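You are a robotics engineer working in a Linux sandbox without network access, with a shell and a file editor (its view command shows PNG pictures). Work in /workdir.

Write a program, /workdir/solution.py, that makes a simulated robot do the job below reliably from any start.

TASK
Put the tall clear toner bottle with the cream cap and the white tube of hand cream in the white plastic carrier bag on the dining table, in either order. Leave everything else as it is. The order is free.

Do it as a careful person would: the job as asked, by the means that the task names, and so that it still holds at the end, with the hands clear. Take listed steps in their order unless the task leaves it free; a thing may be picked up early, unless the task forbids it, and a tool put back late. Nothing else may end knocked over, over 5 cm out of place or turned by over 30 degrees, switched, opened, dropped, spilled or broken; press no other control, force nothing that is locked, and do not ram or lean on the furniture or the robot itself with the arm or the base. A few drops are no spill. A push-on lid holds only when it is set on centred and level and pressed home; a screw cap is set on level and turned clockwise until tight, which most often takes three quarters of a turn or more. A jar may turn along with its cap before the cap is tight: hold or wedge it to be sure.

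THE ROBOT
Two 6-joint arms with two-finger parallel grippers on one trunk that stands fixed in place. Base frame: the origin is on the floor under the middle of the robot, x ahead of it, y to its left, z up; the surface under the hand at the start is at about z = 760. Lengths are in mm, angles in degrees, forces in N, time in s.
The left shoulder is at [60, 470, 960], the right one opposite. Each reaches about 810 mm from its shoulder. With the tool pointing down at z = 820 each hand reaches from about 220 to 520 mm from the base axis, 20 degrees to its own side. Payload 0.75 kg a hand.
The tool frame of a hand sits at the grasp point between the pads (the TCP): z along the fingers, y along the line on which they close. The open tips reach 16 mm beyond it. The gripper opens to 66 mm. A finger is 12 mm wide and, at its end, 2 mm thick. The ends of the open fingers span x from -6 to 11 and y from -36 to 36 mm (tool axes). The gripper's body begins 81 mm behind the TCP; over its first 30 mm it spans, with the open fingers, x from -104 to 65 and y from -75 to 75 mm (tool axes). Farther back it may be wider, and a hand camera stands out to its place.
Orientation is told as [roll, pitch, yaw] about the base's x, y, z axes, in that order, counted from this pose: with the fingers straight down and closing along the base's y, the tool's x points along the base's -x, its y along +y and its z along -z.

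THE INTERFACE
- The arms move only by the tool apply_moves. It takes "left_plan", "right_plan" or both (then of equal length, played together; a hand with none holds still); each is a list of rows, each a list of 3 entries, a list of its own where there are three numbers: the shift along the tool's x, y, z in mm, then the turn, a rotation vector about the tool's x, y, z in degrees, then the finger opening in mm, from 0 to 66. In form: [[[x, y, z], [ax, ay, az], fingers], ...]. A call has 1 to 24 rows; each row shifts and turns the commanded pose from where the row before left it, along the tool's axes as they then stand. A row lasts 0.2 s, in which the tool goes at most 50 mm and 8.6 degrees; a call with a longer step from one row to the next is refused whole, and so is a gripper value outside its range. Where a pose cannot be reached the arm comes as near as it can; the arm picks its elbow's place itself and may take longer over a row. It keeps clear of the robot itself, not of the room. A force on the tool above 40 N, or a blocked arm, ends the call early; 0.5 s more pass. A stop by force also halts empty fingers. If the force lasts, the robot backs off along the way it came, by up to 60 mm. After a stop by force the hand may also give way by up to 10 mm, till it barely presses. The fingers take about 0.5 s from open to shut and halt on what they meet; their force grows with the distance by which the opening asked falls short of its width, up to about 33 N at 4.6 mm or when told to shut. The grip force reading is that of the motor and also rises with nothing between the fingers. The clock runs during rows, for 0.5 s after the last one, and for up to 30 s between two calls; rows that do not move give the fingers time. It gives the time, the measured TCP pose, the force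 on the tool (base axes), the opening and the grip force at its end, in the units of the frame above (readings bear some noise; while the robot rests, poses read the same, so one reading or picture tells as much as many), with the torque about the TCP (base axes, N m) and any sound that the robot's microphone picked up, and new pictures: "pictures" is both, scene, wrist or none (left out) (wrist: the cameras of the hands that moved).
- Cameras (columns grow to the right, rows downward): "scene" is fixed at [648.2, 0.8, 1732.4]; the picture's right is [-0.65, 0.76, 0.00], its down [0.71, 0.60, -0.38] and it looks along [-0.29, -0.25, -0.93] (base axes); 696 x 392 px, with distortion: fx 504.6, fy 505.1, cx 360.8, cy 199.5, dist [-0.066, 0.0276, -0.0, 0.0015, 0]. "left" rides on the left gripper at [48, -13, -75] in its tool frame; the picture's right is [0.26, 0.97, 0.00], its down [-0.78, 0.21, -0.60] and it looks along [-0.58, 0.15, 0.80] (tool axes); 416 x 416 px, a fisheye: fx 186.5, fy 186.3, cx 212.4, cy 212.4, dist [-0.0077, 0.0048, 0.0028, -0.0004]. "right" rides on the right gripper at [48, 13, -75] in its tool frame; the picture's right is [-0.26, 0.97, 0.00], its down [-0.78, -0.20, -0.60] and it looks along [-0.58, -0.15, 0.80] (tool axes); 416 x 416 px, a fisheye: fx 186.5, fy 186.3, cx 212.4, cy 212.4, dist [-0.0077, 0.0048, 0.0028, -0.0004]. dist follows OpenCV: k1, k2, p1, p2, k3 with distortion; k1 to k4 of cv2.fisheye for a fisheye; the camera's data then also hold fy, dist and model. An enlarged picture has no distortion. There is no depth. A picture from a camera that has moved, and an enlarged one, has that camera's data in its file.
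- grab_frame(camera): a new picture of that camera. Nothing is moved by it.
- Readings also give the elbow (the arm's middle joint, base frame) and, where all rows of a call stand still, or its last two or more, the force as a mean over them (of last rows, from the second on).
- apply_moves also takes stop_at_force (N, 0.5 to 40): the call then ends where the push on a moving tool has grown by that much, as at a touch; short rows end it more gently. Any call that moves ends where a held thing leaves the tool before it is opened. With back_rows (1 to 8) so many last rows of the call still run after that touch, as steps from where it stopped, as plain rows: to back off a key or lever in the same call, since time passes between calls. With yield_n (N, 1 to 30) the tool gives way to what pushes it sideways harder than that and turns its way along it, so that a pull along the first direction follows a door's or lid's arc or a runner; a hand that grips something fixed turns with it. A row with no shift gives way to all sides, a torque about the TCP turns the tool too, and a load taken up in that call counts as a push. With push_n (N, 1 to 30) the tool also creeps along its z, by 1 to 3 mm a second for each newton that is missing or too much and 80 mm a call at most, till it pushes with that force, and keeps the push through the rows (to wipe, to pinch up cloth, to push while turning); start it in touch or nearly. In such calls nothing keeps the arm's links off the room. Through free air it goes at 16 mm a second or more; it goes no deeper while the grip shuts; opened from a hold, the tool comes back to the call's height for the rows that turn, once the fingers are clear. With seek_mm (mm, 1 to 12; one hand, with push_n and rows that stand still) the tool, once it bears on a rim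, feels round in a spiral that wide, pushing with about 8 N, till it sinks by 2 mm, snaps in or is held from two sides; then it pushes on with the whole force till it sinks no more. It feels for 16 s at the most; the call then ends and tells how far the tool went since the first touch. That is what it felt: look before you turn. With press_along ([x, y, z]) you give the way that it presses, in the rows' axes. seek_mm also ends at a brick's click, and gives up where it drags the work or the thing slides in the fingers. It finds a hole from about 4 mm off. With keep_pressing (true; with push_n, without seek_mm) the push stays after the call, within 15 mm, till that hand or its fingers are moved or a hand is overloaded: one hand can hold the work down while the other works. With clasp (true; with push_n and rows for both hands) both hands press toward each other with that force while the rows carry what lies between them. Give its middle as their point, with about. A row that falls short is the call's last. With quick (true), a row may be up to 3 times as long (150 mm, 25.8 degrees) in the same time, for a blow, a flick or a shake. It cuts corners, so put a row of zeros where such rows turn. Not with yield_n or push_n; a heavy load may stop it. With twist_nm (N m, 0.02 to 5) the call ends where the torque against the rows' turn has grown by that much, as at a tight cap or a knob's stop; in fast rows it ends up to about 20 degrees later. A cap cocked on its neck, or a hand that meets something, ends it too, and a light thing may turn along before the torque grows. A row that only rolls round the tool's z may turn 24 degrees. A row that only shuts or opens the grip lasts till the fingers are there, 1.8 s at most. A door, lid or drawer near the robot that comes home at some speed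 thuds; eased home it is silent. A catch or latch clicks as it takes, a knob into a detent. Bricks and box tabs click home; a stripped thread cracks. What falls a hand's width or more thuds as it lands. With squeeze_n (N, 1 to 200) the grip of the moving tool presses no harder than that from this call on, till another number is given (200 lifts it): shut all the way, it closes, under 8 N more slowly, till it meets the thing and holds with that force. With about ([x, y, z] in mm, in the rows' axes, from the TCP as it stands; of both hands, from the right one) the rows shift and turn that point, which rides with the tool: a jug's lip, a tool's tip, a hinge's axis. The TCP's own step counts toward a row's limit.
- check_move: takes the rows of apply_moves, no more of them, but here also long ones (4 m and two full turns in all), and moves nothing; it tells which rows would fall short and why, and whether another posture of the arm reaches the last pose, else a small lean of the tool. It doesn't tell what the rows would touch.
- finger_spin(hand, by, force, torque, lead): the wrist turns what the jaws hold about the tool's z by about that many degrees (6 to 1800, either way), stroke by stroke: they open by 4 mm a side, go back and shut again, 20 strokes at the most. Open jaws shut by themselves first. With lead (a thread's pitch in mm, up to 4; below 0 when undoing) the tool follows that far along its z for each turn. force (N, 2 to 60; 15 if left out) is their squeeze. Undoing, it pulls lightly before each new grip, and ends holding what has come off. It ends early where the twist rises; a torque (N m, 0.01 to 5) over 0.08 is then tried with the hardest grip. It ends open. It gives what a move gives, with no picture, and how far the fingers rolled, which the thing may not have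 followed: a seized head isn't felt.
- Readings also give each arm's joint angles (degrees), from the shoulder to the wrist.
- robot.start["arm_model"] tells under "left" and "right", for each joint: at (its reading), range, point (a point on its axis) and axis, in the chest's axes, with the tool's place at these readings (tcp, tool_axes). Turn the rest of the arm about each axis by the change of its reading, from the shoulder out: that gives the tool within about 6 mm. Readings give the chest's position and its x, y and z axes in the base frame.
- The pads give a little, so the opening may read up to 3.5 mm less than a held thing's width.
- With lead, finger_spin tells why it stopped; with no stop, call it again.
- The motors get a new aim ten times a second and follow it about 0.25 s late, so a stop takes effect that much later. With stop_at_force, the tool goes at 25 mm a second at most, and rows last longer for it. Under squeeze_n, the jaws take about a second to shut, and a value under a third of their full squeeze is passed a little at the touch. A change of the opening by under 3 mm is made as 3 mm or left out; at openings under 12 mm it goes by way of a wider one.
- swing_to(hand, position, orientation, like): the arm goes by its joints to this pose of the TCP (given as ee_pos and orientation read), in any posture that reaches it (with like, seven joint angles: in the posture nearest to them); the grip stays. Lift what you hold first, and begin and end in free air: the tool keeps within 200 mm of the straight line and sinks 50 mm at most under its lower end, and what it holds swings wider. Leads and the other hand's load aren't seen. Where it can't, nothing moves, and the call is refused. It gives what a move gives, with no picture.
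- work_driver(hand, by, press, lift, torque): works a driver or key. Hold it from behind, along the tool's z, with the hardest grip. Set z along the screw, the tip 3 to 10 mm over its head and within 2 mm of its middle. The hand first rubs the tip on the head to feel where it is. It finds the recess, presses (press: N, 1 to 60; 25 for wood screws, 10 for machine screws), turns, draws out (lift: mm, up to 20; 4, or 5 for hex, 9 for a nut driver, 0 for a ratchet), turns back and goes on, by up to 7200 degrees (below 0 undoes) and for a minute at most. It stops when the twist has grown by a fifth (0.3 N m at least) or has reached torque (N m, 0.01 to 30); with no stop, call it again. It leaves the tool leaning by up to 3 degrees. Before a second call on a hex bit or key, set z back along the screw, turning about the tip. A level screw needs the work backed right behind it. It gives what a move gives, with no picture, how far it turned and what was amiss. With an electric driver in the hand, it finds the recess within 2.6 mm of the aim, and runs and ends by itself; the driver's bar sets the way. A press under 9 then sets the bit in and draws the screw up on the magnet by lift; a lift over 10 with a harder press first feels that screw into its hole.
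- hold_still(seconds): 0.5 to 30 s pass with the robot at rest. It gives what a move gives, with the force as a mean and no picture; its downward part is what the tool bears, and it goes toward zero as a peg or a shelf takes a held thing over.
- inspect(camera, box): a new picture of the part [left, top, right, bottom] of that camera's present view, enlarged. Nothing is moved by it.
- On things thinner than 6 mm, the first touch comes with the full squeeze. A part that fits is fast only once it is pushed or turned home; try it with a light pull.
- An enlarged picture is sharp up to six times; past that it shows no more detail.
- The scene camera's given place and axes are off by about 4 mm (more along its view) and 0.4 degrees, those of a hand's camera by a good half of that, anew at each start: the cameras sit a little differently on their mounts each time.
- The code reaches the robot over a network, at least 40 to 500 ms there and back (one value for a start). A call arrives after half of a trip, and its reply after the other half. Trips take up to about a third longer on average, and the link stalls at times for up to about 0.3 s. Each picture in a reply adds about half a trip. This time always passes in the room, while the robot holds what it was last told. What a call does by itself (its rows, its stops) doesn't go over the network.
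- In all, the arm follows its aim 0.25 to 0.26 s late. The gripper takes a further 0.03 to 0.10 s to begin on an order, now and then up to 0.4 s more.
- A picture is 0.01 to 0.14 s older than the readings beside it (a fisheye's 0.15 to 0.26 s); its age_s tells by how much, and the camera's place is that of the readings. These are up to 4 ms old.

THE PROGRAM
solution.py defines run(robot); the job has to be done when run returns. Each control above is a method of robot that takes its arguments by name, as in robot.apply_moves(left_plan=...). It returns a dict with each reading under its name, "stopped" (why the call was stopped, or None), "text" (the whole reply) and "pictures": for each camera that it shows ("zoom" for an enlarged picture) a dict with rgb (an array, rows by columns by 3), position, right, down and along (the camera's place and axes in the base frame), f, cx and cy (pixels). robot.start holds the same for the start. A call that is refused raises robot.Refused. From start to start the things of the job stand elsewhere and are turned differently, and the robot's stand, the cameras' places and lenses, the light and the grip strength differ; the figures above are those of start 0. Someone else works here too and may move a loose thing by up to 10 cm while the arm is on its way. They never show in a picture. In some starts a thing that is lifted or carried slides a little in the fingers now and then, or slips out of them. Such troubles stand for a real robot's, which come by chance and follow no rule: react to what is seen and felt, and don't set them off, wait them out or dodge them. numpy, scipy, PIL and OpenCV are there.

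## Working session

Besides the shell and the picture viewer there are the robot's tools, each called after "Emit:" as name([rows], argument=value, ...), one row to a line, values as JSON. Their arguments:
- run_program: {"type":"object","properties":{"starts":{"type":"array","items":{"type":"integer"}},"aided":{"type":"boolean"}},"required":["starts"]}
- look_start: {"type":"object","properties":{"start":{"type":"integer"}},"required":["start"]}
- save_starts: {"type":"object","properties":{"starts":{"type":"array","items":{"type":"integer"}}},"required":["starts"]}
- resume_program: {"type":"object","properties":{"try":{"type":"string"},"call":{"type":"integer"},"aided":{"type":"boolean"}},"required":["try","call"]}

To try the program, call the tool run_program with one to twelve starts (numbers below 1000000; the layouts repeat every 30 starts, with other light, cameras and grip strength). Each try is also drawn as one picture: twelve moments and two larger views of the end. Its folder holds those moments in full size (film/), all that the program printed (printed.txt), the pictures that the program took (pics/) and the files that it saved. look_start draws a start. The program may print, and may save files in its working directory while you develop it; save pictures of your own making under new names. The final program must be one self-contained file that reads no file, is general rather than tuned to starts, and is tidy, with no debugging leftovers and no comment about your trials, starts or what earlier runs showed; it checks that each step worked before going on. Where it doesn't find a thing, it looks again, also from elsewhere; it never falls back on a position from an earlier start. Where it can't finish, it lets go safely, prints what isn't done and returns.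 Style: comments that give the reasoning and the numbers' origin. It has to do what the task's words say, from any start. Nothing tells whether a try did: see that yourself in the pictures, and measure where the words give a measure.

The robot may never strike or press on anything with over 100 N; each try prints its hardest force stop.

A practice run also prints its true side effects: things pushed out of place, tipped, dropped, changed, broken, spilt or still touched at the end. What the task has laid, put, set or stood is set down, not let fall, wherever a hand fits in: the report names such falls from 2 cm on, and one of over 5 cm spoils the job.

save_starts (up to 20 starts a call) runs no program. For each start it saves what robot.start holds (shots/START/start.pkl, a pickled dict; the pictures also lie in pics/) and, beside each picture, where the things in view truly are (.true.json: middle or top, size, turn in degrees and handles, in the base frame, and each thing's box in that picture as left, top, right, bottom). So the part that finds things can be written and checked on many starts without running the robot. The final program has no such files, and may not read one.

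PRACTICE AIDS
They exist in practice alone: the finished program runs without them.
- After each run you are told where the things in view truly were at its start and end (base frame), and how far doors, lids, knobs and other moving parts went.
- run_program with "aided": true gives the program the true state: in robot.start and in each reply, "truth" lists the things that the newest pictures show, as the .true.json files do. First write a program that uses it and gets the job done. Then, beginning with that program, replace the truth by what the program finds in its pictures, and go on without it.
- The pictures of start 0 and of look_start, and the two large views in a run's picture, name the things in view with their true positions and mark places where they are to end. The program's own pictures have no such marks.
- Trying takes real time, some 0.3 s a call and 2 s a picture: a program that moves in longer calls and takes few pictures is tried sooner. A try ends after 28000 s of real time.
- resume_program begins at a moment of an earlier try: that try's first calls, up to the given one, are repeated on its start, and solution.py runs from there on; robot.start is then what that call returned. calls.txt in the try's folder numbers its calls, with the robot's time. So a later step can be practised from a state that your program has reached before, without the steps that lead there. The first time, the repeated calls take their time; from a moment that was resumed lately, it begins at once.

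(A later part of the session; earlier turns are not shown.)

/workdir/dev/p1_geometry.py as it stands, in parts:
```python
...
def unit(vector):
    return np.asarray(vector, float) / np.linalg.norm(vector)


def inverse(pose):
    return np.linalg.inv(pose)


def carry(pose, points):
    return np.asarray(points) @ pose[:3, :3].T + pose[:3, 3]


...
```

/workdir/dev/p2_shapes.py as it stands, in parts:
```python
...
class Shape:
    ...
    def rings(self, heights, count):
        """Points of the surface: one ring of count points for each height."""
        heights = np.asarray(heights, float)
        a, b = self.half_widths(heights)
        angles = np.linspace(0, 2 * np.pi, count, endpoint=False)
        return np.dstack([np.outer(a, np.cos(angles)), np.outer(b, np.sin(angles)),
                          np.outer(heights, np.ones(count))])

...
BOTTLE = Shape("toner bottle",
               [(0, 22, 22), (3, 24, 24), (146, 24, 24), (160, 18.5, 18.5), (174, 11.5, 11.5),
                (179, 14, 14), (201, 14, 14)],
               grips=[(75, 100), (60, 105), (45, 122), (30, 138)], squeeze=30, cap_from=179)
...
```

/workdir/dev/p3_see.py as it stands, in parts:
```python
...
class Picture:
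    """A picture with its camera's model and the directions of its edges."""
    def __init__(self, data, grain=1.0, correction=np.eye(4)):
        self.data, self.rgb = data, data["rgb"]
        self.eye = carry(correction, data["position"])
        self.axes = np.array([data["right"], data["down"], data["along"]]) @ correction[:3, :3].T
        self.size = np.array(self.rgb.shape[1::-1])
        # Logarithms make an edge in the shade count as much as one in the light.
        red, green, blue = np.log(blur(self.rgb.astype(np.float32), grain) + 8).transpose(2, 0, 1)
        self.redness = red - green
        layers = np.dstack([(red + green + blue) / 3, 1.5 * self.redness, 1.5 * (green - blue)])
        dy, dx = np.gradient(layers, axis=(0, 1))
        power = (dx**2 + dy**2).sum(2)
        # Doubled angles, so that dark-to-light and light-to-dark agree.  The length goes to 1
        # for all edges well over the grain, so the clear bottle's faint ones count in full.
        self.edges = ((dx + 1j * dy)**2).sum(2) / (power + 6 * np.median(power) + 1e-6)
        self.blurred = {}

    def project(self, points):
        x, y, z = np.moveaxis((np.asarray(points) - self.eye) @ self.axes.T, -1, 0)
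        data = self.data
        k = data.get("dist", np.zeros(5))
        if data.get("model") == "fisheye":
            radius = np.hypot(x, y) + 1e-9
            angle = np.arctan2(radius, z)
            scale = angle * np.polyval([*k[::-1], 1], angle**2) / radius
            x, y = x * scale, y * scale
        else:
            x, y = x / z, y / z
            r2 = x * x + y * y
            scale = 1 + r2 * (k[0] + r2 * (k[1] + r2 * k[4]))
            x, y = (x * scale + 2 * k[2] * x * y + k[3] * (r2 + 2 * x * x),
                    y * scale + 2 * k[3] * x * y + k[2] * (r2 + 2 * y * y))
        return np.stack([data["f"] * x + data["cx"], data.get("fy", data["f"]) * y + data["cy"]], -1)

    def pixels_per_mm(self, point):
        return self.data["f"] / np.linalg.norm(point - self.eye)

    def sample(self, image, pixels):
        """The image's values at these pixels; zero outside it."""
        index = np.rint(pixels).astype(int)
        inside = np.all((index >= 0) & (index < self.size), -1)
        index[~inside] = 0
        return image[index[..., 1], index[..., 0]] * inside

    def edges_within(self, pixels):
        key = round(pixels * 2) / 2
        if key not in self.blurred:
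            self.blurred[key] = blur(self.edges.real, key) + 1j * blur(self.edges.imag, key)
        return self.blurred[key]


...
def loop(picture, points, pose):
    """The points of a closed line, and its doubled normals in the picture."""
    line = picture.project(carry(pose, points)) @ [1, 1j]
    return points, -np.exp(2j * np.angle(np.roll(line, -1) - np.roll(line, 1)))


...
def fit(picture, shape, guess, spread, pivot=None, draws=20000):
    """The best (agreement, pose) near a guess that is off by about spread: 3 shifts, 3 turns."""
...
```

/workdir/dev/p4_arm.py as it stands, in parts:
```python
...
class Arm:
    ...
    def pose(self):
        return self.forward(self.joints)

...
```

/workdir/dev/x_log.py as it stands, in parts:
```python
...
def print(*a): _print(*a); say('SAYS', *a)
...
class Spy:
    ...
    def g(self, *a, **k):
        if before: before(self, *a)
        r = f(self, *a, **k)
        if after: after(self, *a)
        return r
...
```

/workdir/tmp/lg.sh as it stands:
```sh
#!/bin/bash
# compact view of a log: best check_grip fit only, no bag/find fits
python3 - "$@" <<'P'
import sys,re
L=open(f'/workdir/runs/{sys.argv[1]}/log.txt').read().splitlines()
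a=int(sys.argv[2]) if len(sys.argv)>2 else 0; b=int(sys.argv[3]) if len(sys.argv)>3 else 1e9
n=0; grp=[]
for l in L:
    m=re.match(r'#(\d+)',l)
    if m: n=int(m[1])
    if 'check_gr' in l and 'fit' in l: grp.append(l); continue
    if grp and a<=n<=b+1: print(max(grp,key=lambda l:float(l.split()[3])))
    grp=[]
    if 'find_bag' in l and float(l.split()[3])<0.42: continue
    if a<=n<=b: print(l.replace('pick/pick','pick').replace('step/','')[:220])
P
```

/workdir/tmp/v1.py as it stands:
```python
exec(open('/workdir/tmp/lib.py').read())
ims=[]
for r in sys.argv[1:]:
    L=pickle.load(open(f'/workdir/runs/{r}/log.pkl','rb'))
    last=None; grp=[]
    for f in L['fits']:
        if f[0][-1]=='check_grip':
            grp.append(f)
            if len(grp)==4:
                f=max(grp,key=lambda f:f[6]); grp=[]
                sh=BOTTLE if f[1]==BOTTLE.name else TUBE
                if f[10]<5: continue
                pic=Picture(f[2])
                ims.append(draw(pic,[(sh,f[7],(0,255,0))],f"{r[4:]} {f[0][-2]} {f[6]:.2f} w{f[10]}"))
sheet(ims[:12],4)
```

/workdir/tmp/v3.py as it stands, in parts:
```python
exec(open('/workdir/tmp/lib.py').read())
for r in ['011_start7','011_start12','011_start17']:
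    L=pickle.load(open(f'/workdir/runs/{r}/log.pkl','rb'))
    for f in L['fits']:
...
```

View /workdir/runs/014_start20/film.png

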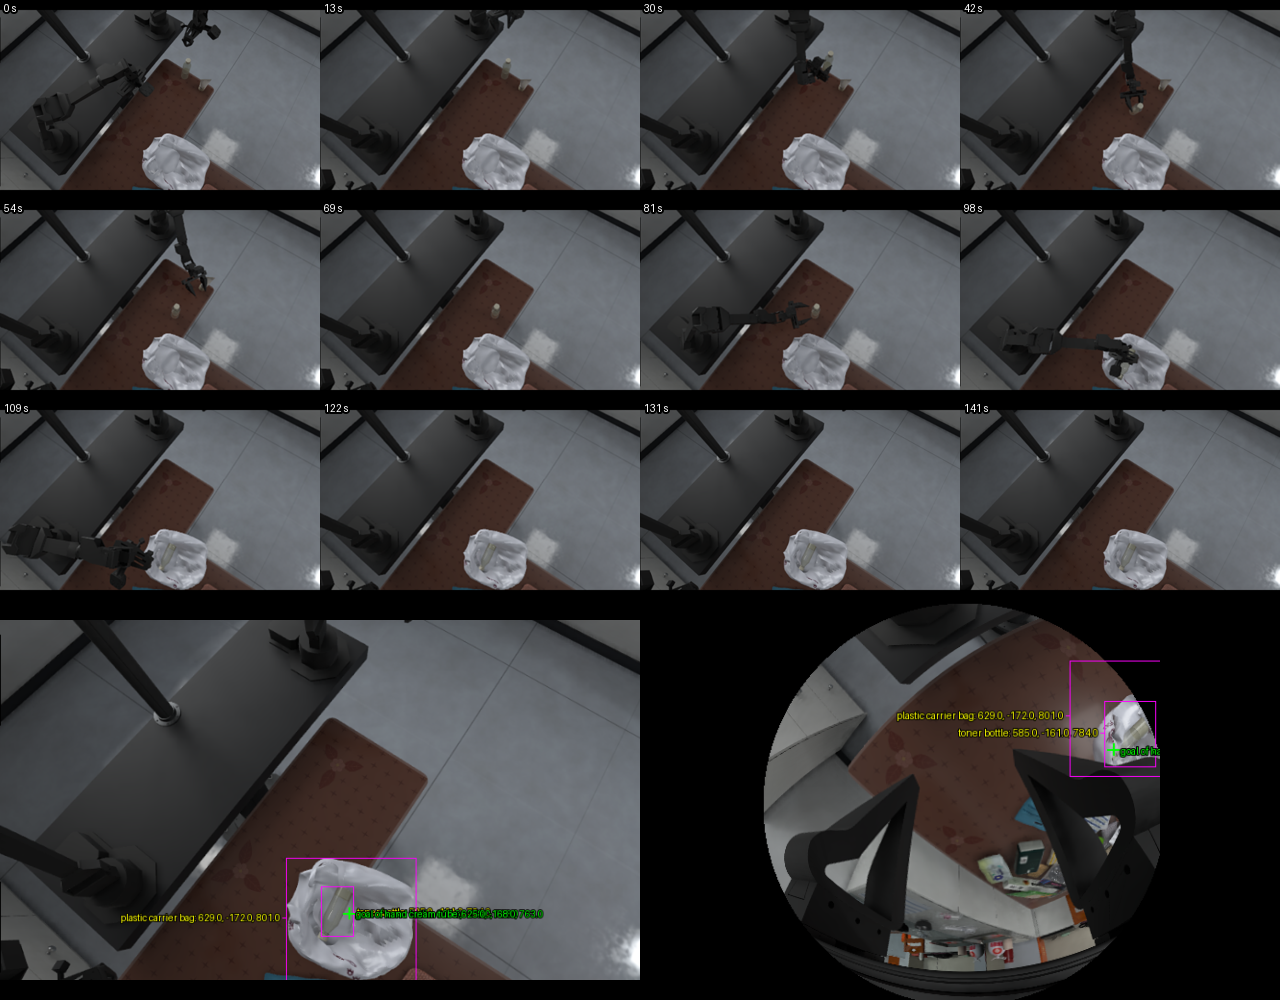

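```bash
cd /workdir; tmp/lg.sh 014_start20 22 58; echo; tmp/lg.sh 014_start17 | grep -B9 -A3 "SAYS Look"; echo;  tmp/lg.sh 014_start7 | grep -B7 -A6 "SAYS Look"
```

```text
#22 t25 pick l3 w65.9 [390 285 857] d[4 -2 16] F19
#23 t26 pick l1 w65.9 [390 288 856] d[3 -2 15] F19
#24 t27 pick l3 w45.1 [391 289 856] d[3 -2 15] F9 ton[391 298 859]t0
#25 t28 pick/withdraw l3 w45.0 [392 287 891] d[2 -2 18] F18 ton[392 296 894]t1
     fit pick/check_gr ton 0.32 moved [-12 0 0] s 89 off [0 1 0] ang 14 err [-1 -9 7]
#27 t30 stand/travel lS w45.0 [390 289 932] d[2 -1 19] F10 ton[390 297 935]t2
#28 t32 stand/travel lS w45.0 [400 226 842] d[6 -7 19] F9 ton[404 236 840]t49
#29 t34 stand/travel lS w44.8 [405 118 856] d[8 -7 27] F10 ton[413 125 852]t59
SAYS Looking again, because the left arm was refused a move: it found no way there; nothing moved.
     fit recover/check_gr ton 0.39 moved [-8 -1 7] s 82 off [0 0 4] ang 0 err [8 -11 9]
SAYS Looking again, because the left arm was refused a move: it found no way there; nothing moved.
     fit recover/check_gr ton 0.41 moved [-1 -1 0] s 81 off [0 -1 4] ang 1 err [8 -12 8]
SAYS Looking again, because the left arm was refused a move: it found no way there; nothing moved.
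     fit recover/check_gr ton 0.42 moved [-1 0 -1] s 80 off [0 -1 3] ang 1 err [8 -12 9]
#33 t40 stand/travel lS w43.7 [441 47 848] d[3 -2 7] F9 ton[454 56 846]t42
#34 t42 stand/travel lS w43.5 [474 44 873] d[5 -1 11] F13 ton[482 52 874]t11
     fit stand/check_gr ton 0.40 moved [-3 2 -1] s 77 off [0 1 -1] ang -6 err [-5 -9 21]
#36 t44 recover/stand l3 w43.7 [482 39 859] d[2 -1 2] F16 ton[491 47 860]t5
#37 t44 recover/stand l1 w43.5 [483 39 859] d[-1 -1 -8] F15
#38 t45 recover/stand l2 w43.5 [483 38 859] d[-4 0 -17] F16 ton[491 47 860]t4
#39 t46 recover/stand l1 w43.5 [482 37 857] d[-6 2 -25] F17 ton[490 45 860]t3
#40 t48 recover/stand l5 w43.2 [482 38 844] d[-8 3 -35] F30 ton[488 49 860]t4
#41 t48 stand/let_go l3 w65.9 [482 40 835] d[-9 1 -26] F3 ton[487 45 859]t1 stopped in row 1 (left hand): the force on the tool passed its limit at 40 N (the readings are from after the stop); the commanded pose is now t
SAYS Looking again, because the left arm stopped: stopped in row 1 (left hand): the force on the tool passed its limit at 40 N (the readings are from after the stop); the commanded pose is now the measured one.
#42 t50 recover/withdraw l3 w65.9 [452 67 838] d[-1 3 2] F15 ton[486 44 859]t1
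#43 t51 recover/withdraw l4 w65.9 [421 101 837] d[-1 4 -2] F15 ton[485 43 859]t0
#44 t52 park/travel lS w65.9 [420 101 878] d[1 -1 18] F15
#45 t54 park/travel lS w65.9 [531 206 885] d[7 -2 25] F10 han[533 301 832]t11
#46 t55 park/travel lS w65.9 [553 358 925] d[5 1 24] F10 han[453 546 35]t89 heard: thud
#47 t57 park/travel lS w65.9 [468 496 997] d[2 2 18] F10 han[430 582 14]t98
#48 t58 park/travel lS w65.9 [305 559 1091] d[-2 0 10] F10 han[430 581 13]t99
     fit survey/find_bag car 0.70 moved [1 2 0] err [2 -5 0]
     fit survey/find_bag car 0.70 moved [0 0 0] err [2 -5 0]
     fit survey/find ton 0.80 moved [3 -1 0] err [3 -4 0]
     fit survey/find han 0.35 moved [-5 -4 0] err [175 -940 817]
     fit survey/find han 0.30 moved [-6 1 0] err [149 -620 817]
     fit survey/find han 0.32 moved [-4 -3 0] err [406 -669 817]
     fit survey/find han 0.37 moved [-3 1 0] err [-253 -1209 757]
     fit survey/find han 0.44 moved [-1 2 0] err [-251 -628 757]
     fit survey/find han 0.38 moved [-1 0 0] err [-251 -656 757]
     fit survey/find han 0.37 moved [-1 0 0] err [-251 -860 757]
     fit survey/find han 0.36 moved [4 0 0] err [-191 -322 757]
PICK right toner bottle [488 39 760] standing angle 75 h 99 across 40 q [50 47 87 0 -29 0] cost 0.39

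     cal right [ 2.3 -0.1  0.2 -6.8 -1.   0.2] [ 3.5 -4.4  0.2]
#17 t22 pick r2 w66.0 [496 26 841] d[5 4 10] F20
     fit pick/sight han 0.63 moved [-1 2 1] err [3 -5 1]
#19 t23 pick r2 w66.0 [510 45 833] d[3 6 11] F22
     fit pick/sight han 0.57 moved [0 1 1] err [3 -4 2]
#21 t25 pick r4 w66.0 [538 80 819] d[2 5 11] F27
#22 t28 pick r3 w36.4 [538 82 820] d[2 2 11] F18 han[530 82 830]t0
#23 t29 pick/withdraw r3 w36.4 [537 77 828] d[2 5 42] F29 han[529 77 838]t1
#24 t31 pick/withdraw r2 w22.0 [537 80 856] d[2 3 41] F2 han[530 82 830]t1 stopped in row 2 (right hand): the held thing left the tool; the commanded pose is now the measured one
SAYS Looking again, because the right arm stopped: stopped in row 2 (right hand): the held thing left the tool; the commanded pose is now the measured one.
     fit recover/check_gr han 0.25 moved [10 -1 12] s 92 off [2 -1 -5] ang 19 err [3 -7 4]
#26 t34 stand/travel rS w21.8 [480 3 863] d[4 2 34] F22 han[473 4 837]t1
     fit stand/check_gr han 0.27 moved [0 0 2] s 92 off [1 -1 -3] ang 17 err [5 -5 4]
--
#98 t123 pick r1 w66.0 [209 -54 900] d[3 5 6] F13
     fit pick/sight ton 0.46 moved [-7 3 0] err [2 -8 2]
#100 t124 pick r2 w66.0 [212 -31 888] d[0 5 6] F14
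     fit pick/sight ton 0.42 moved [0 1 0] err [2 -6 2]
#102 t126 pick r4 w66.0 [222 6 866] d[0 7 6] F15
#103 t128 pick r3 w44.8 [222 7 865] d[0 6 7] F16
#104 t129 pick/withdraw r3 w44.8 [220 7 884] d[1 7 28] F14 ton[218 11 878]t1
#105 t130 pick/withdraw r2 w44.8 [220 10 906] d[2 5 28] F13 ton[218 14 898]t1
     fit pick/check_gr ton 0.41 moved [1 -1 -2] s 103 off [2 0 -3] ang 32 err [1 -8 3]
SAYS Looking again, because the right arm was refused a move: it found no way there; nothing moved.
     fit recover/check_gr ton 0.40 moved [-2 0 -1] s 101 off [2 0 -3] ang 31 err [2 -7 5]
#108 t134 stand/travel rS w44.8 [359 -118 885] d[3 1 20] F20 ton[353 -115 878]t2
     fit stand/check_gr ton 0.30 moved [5 -1 1] s 106 off [3 -1 -4] ang 33 err [3 -8 2]

     fit pick/sight han 0.39 moved [1 2 0] err [6 -1 -3]
#21 t27 pick r2 w65.9 [349 -98 837] d[4 4 4] F12
     fit pick/sight han 0.42 moved [1 0 -1] err [7 -2 -4]
#23 t29 pick r4 w65.9 [365 -65 811] d[3 5 5] F14
#24 t32 pick r3 w33.6 [366 -64 810] d[3 4 6] F11
#25 t34 pick/withdraw r3 w30.0 [366 -63 839] d[1 4 20] F16 han[356 -62 831]t2
#26 t35 pick/withdraw r1 w26.0 [366 -64 840] d[-1 4 33] F6 han[357 -62 830]t0 stopped in row 1 (right hand): the held thing left the tool; the commanded pose is now the measured one
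SAYS Looking again, because the right arm stopped: stopped in row 1 (right hand): the held thing left the tool; the commanded pose is now the measured one.
     fit recover/check_gr han 0.33 moved [23 1 16] s 82 off [-1 2 2] ang 27 err [7 0 -3]
#28 t38 stand/travel rS w26.0 [437 -124 866] d[3 1 21] F18 han[430 -121 857]t2
     fit stand/check_gr han 0.38 moved [0 -1 -1] s 82 off [0 2 1] ang 26 err [6 -2 -3]
#30 t41 recover/stand r2 w26.0 [442 -122 870] d[2 1 4] F6 han[435 -118 861]t6
#31 t42 recover/stand r2 w26.0 [440 -123 854] d[1 3 5] F6 han[434 -119 844]t5
#32 t43 recover/stand r3 w26.0 [439 -122 840] d[2 4 3] F15 han[432 -119 831]t3
```

```bash
cd /workdir; cat > tmp/v4.py <<'E'
exec(open('/workdir/tmp/lib.py').read())
for s in range(0,40,3):
    st=pickle.load(open(f'shots/{s}/start.pkl','rb')); o=[]
    for h in ('left','right'):
        d=st['pictures'][h]; g=d['rgb'].astype(float).mean(2); v,u=np.indices(g.shape); r=np.hypot(u-d['cx'],v-d['cy']).round().astype(int)
        prof=np.bincount(r.ravel(),g.ravel())/np.maximum(np.bincount(r.ravel()),1); k=150+np.argmin(np.diff(prof[150:260]))
        o.append(f"{d.get('model')} {g.shape} f{d['f']:.0f} c({d['cx']:.0f},{d['cy']:.0f}) R{k} {k/d['f']:.3f} out{prof[k+6]:.0f}")
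    print(s,*o)
E
python3 tmp/v4.py; python3 tmp/v1.py 014_start20 014_start7
```

```text
0 fisheye (416, 416) f186 c(212,212) R209 1.121 out0 fisheye (416, 416) f186 c(212,212) R209 1.121 out0
3 fisheye (416, 416) f186 c(212,212) R209 1.121 out0 fisheye (416, 416) f186 c(212,212) R209 1.121 out1
6 fisheye (416, 416) f186 c(212,212) R209 1.121 out0 fisheye (416, 416) f186 c(212,212) R209 1.121 out0
9 fisheye (416, 416) f186 c(212,212) R209 1.121 out0 fisheye (416, 416) f186 c(212,212) R210 1.126 out1
12 fisheye (416, 416) f186 c(212,212) R209 1.121 out1 fisheye (416, 416) f186 c(212,212) R209 1.121 out0
15 fisheye (416, 416) f186 c(212,212) R209 1.121 out0 fisheye (416, 416) f186 c(212,212) R209 1.121 out1
18 fisheye (416, 416) f186 c(212,212) R209 1.121 out1 fisheye (416, 416) f186 c(212,212) R209 1.121 out1
21 fisheye (416, 416) f186 c(212,212) R209 1.121 out1 fisheye (416, 416) f186 c(212,212) R209 1.121 out0
24 fisheye (416, 416) f186 c(212,212) R209 1.121 out1 fisheye (416, 416) f186 c(212,212) R209 1.121 out0
27 fisheye (416, 416) f186 c(212,212) R209 1.121 out0 fisheye (416, 416) f186 c(212,212) R209 1.121 out1
30 fisheye (416, 416) f186 c(212,212) R209 1.121 out0 fisheye (416, 416) f186 c(212,212) R209 1.121 out1
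33 fisheye (416, 416) f186 c(212,212) R209 1.121 out1 fisheye (416, 416) f186 c(212,212) R209 1.121 out1
36 fisheye (416, 416) f186 c(212,212) R209 1.121 out1 fisheye (416, 416) f186 c(212,212) R209 1.121 out1
39 fisheye (416, 416) f186 c(212,212) R209 1.121 out1 fisheye (416, 416) f186 c(212,212) R209 1.121 out1
```

View /workdir/tmp/a.png

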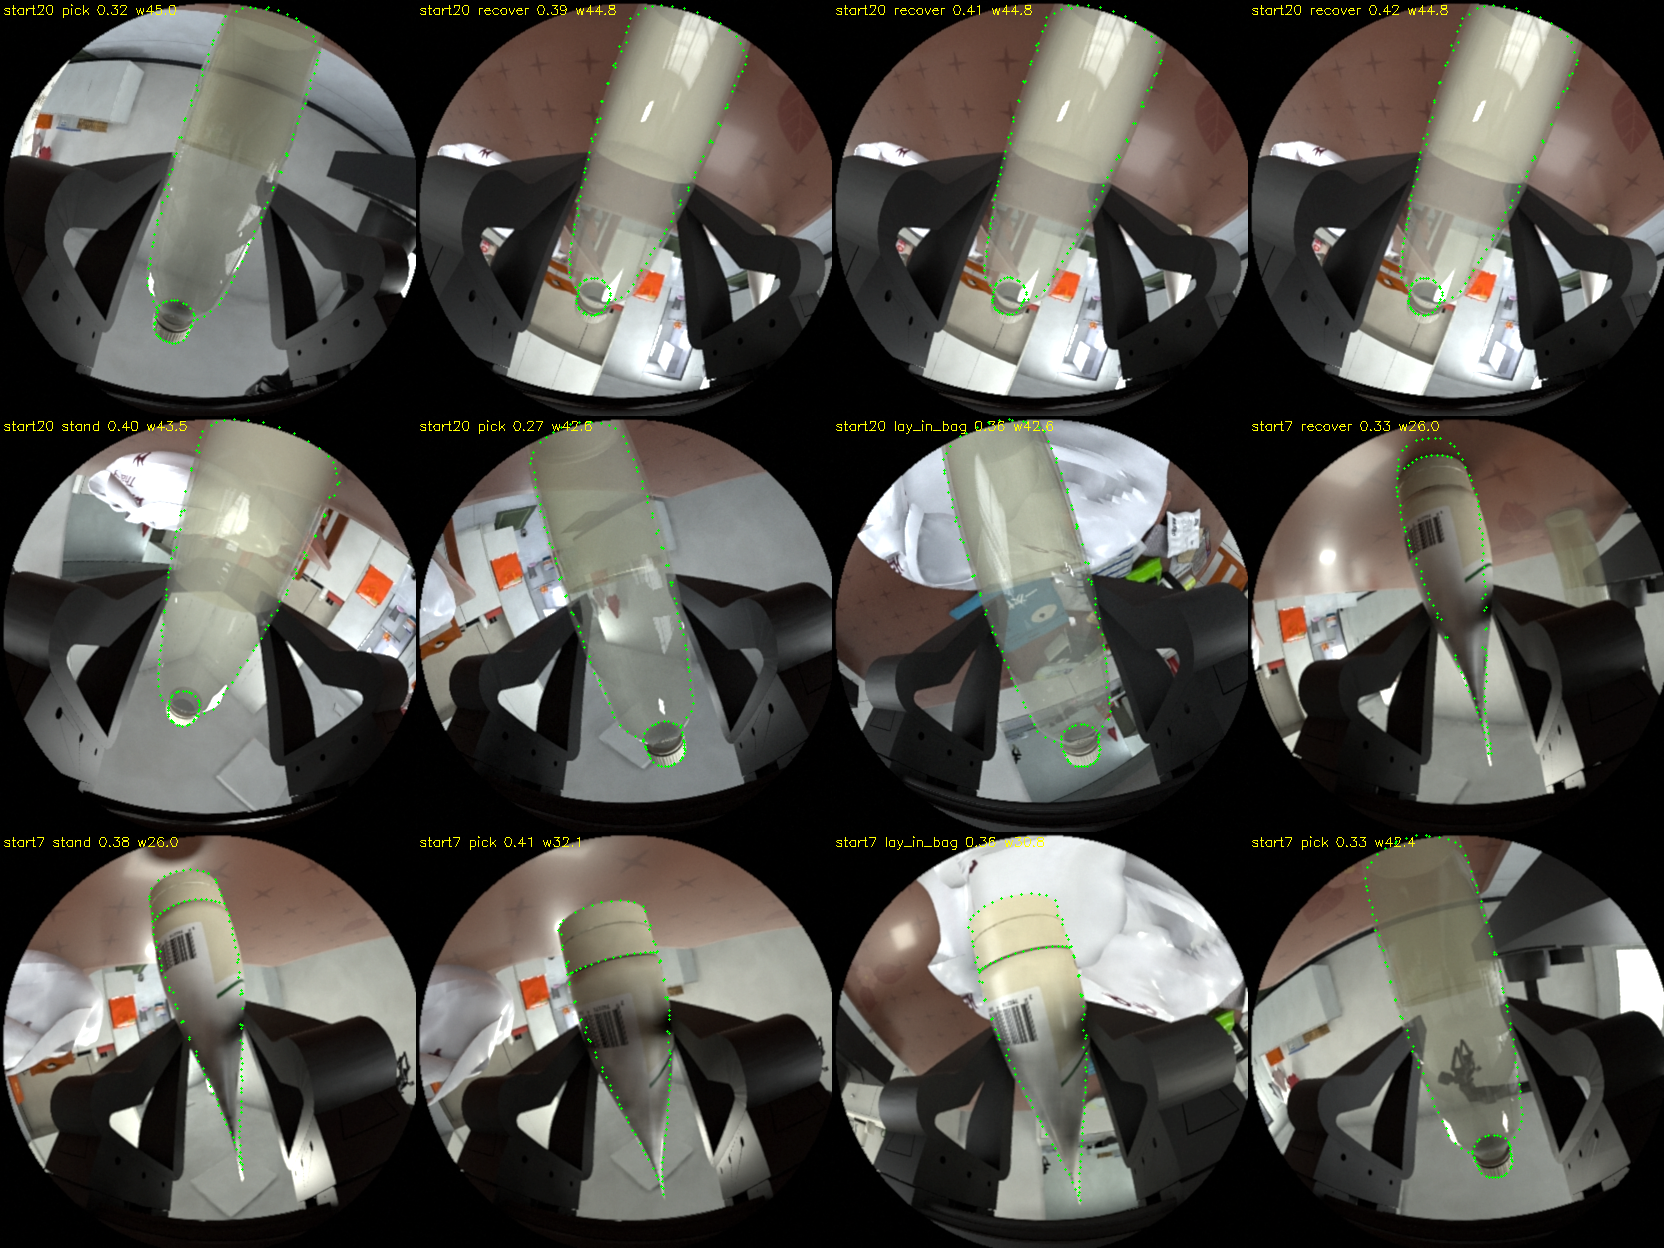

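```bash
cd /workdir/dev && python3 - <<'E'
def sub(f, a, b):
    s = open(f).read(); assert s.count(a) == 1, (f, a, s.count(a)); open(f, 'w').write(s.replace(a, b))
sub('p3_see.py', """        self.blurred = {}
""", """        if data.get("model") == "fisheye":
            # The round picture ends 1.12 rad off its axis, and that rim is no thing's edge.
            rows, columns = np.indices(power.shape)
            self.edges[np.hypot(columns - data["cx"], rows - data["cy"]) > 1.09 * data["f"]] = 0
        self.blurred = {}
""")
E
cd /workdir; cat > tmp/v5.py <<'E'
exec(open('/workdir/tmp/lib.py').read())
for r in ['011_start7','011_start12','011_start17','014_start20','014_start15','014_start17','014_start7']:
    L=pickle.load(open(f'/workdir/runs/{r}/log.pkl','rb')); acc={}; prev=None
    for f in L['fits']:
        if f[1]!=BOTTLE.name or f[0][-1] not in('sight','check_grip') or f[6]<0.25: continue
        if f[0][-1]=='check_grip':
            if prev is not None and prev[2]['rgb'] is f[2]['rgb'] or f[0][-2]!='pick' or f[10]<30: continue
        prev=f
        sh=BOTTLE; pic=Picture(f[2]); sc,pose=fit(pic,sh,f[3],f[4],**f[5]); out=[]
        if f[0][-1]=='check_grip':
            a=pose[:3,2]; print('   held', f'{f[6]:.2f}->{sc:.2f} s prior {-f[3][:3,3]@f[3][:3,2]:.0f} old {-f[7][:3,3]@f[7][:3,2]:.0f} new {-pose[:3,3]@a:.0f}')
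        for h in np.arange(50,120,1.):
            ring,n=loop(pic,sh.rings([h],48)[0],pose); P=carry(pose,ring)
            c=ring[:,:2]@unit((carry(inverse(pose),pic.eye))[:2])/24
            e=(pic.sample(pic.edges_within(0.6*pic.pixels_per_mm(P[0])),pic.project(P))*n.conj()).real
            out.append((e[c>0.5].mean(),e[c<-0.5].mean()))
        acc.setdefault(f[0][-1],[]).append(out)
    for k,v in acc.items():
        m=np.nanmean(v,0); print(r,k,len(v),'near',50+m[:,0].argmax(),m[:,0].max().round(2),'far',50+m[:,1].argmax(),m[:,1].max().round(2))
E
python3 tmp/v5.py
```

```text
   held 0.34->0.30 s prior 99 old 89 new 92
011_start7 sight 3 near 78 0.19 far 72 0.27
011_start7 check_grip 1 near 117 0.17 far 73 0.19
   held 0.38->0.37 s prior 104 old 103 new 103
011_start12 sight 3 near 77 0.06 far 76 0.28
011_start12 check_grip 1 near 76 0.1 far 106 0.11
   held 0.28->0.28 s prior 104 old 105 new 105
011_start17 sight 12 near 77 0.18 far 74 0.25
011_start17 check_grip 1 near 98 0.25 far 65 0.4
   held 0.32->0.27 s prior 101 old 89 new 89
   held 0.27->0.24 s prior 97 old 92 new 93
014_start20 sight 8 near 77 0.16 far 73 0.28
014_start20 check_grip 2 near 66 0.05 far 68 0.11
   held 0.35->0.33 s prior 104 old 107 new 104
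014_start15 sight 4 near 80 0.05 far 76 0.24
014_start15 check_grip 1 near 77 0.08 far 75 0.16
   held 0.41->0.41 s prior 104 old 103 new 103
   held 0.28->0.28 s prior 102 old 101 new 101
014_start17 sight 8 near 77 0.09 far 75 0.21
014_start17 check_grip 2 near 77 0.05 far 75 0.08
   held 0.33->0.29 s prior 98 old 90 new 90
014_start7 sight 4 near 76 0.16 far 75 0.24
014_start7 check_grip 1 near 104 0.14 far 72 0.17
```

```bash
cd /workdir; cat > tmp/v6.py <<'E'
exec(open('/workdir/tmp/lib.py').read())
base=list(BOTTLE.parts)
var={'base':base,'liq':base+[(BOTTLE.rings(np.linspace(3,76,8),36)*[.94,.94,1],0.5)],'top':base+[(BOTTLE.rings(np.linspace(60,76,3),36)*[.94,.94,1],0.35)],'liq1':base+[(BOTTLE.rings(np.linspace(0,76,8),36),0.5)]}
res={k:{} for k in var}
for r in ['011_start7','011_start12','011_start17','014_start20','014_start15','014_start17','014_start7']:
    L=pickle.load(open(f'/workdir/runs/{r}/log.pkl','rb')); k4=0; prior=None
    for f in L['fits']:
        if f[1]!=BOTTLE.name: continue
        kind=f[0][-1]
        if kind=='check_grip':
            k4+=1
            if k4%4!=1 or f[10]<30 or f[0][-2]=='recover' or (r=='014_start20' and f[0][-2]=='stand'): continue
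            if f[0][-2]=='pick': prior=f[3]
            guess=prior
        elif f[6]<0.25 or (kind in('find','confirm_place') and f[6]<0.55): continue
        else: guess=f[3]
        pic=Picture(f[2],grain=1.5 if kind in('find','confirm_place') else 1); line=''
        for k,p in var.items():
            BOTTLE.parts=p; sc,pose=fit(pic,BOTTLE,guess,f[4],**{**f[5],'draws':3000}); res[k].setdefault(kind,[]).append(sc)
            if kind=='check_grip': a=pose[:3,2]; line+=f" | {k} {sc:.2f} ds {-pose[:3,3]@a+guess[:3,3]@guess[:3,2]:4.0f} dang {np.degrees(np.arctan2(-a[2],-a[0])-np.arctan2(-guess[2,2],-guess[0,2])):3.0f}"
        if line: print(r[4:],f[0][-2][:4],line)
for k,v in res.items(): print(k,{a:(round(np.mean(b),2),round(min(b),2)) for a,b in v.items()})
E
python3 tmp/v6.py | sed 's/np.float64//g'
```

```text
start7 pick  | base 0.30 ds  -10 dang  -1 | liq 0.25 ds   -7 dang  -1 | top 0.24 ds   -6 dang  -0 | liq1 0.26 ds   -7 dang  -1
start7 lay_  | base 0.34 ds   -1 dang   1 | liq 0.29 ds   -1 dang   1 | top 0.28 ds   -1 dang   1 | liq1 0.32 ds   -1 dang   1
start12 pick  | base 0.37 ds   -1 dang   1 | liq 0.34 ds   -0 dang   1 | top 0.31 ds   -0 dang   1 | liq1 0.34 ds   -0 dang   1
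start12 lay_  | base 0.33 ds   -1 dang   2 | liq 0.31 ds    2 dang   2 | top 0.28 ds    3 dang   2 | liq1 0.31 ds    3 dang   2
start17 pick  | base 0.28 ds   -0 dang  -0 | liq 0.27 ds    1 dang  -0 | top 0.24 ds    1 dang  -0 | liq1 0.30 ds    1 dang  -0
start17 stan  | base 0.25 ds    6 dang   2 | liq 0.22 ds    8 dang   2 | top 0.21 ds    8 dang   3 | liq1 0.22 ds    6 dang   2
start20 pick  | base 0.27 ds  -13 dang  -2 | liq 0.23 ds  -11 dang  -2 | top 0.21 ds  -20 dang  -4 | liq1 0.23 ds  -12 dang  -1
start20 pick  | base 0.25 ds   -5 dang   1 | liq 0.20 ds    2 dang   2 | top 0.20 ds    1 dang   3 | liq1 0.21 ds    1 dang   3
start20 lay_  | base 0.29 ds   -5 dang   1 | liq 0.23 ds   -3 dang   1 | top 0.21 ds    2 dang   2 | liq1 0.25 ds  -11 dang  -1
start15 pick  | base 0.33 ds    2 dang   1 | liq 0.30 ds   -0 dang  -0 | top 0.27 ds    1 dang   0 | liq1 0.31 ds    1 dang   0
start17 pick  | base 0.40 ds   -1 dang   2 | liq 0.38 ds   -1 dang   2 | top 0.34 ds   -0 dang   2 | liq1 0.40 ds   -1 dang   2
start17 stan  | base 0.30 ds    2 dang   3 | liq 0.27 ds    2 dang   3 | top 0.25 ds    2 dang   3 | liq1 0.27 ds    3 dang   3
start17 pick  | base 0.28 ds   -1 dang   2 | liq 0.25 ds   -1 dang   2 | top 0.24 ds   -1 dang   2 | liq1 0.25 ds    0 dang   2
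start17 lay_  | base 0.27 ds    1 dang   2 | liq 0.24 ds    2 dang   2 | top 0.22 ds    1 dang   2 | liq1 0.25 ds    2 dang   3
start7 pick  | base 0.28 ds   -9 dang  -1 | liq 0.23 ds   -9 dang  -2 | top 0.22 ds   -6 dang  -1 | liq1 0.25 ds   -9 dang  -1
start7 lay_  | base 0.37 ds   -7 dang  -1 | liq 0.32 ds    0 dang   0 | top 0.32 ds   -0 dang   0 | liq1 0.34 ds   -7 dang  -1
base {'find': ((0.71), (0.63)), 'confirm_place': ((0.84), (0.76)), 'sight': ((0.42), (0.27)), 'check_grip': ((0.31), (0.25)), 'lay_in_bag': ((0.32), (0.3))}
liq {'find': ((0.64), (0.54)), 'confirm_place': ((0.79), (0.72)), 'sight': ((0.41), (0.26)), 'check_grip': ((0.27), (0.2)), 'lay_in_bag': ((0.26), (0.23))}
top {'find': ((0.63), (0.56)), 'confirm_place': ((0.76), (0.69)), 'sight': ((0.37), (0.23)), 'check_grip': ((0.25), (0.2)), 'lay_in_bag': ((0.3), (0.28))}
liq1 {'find': ((0.63), (0.54)), 'confirm_place': ((0.79), (0.73)), 'sight': ((0.42), (0.26)), 'check_grip': ((0.28), (0.21)), 'lay_in_bag': ((0.28), (0.25))}
```

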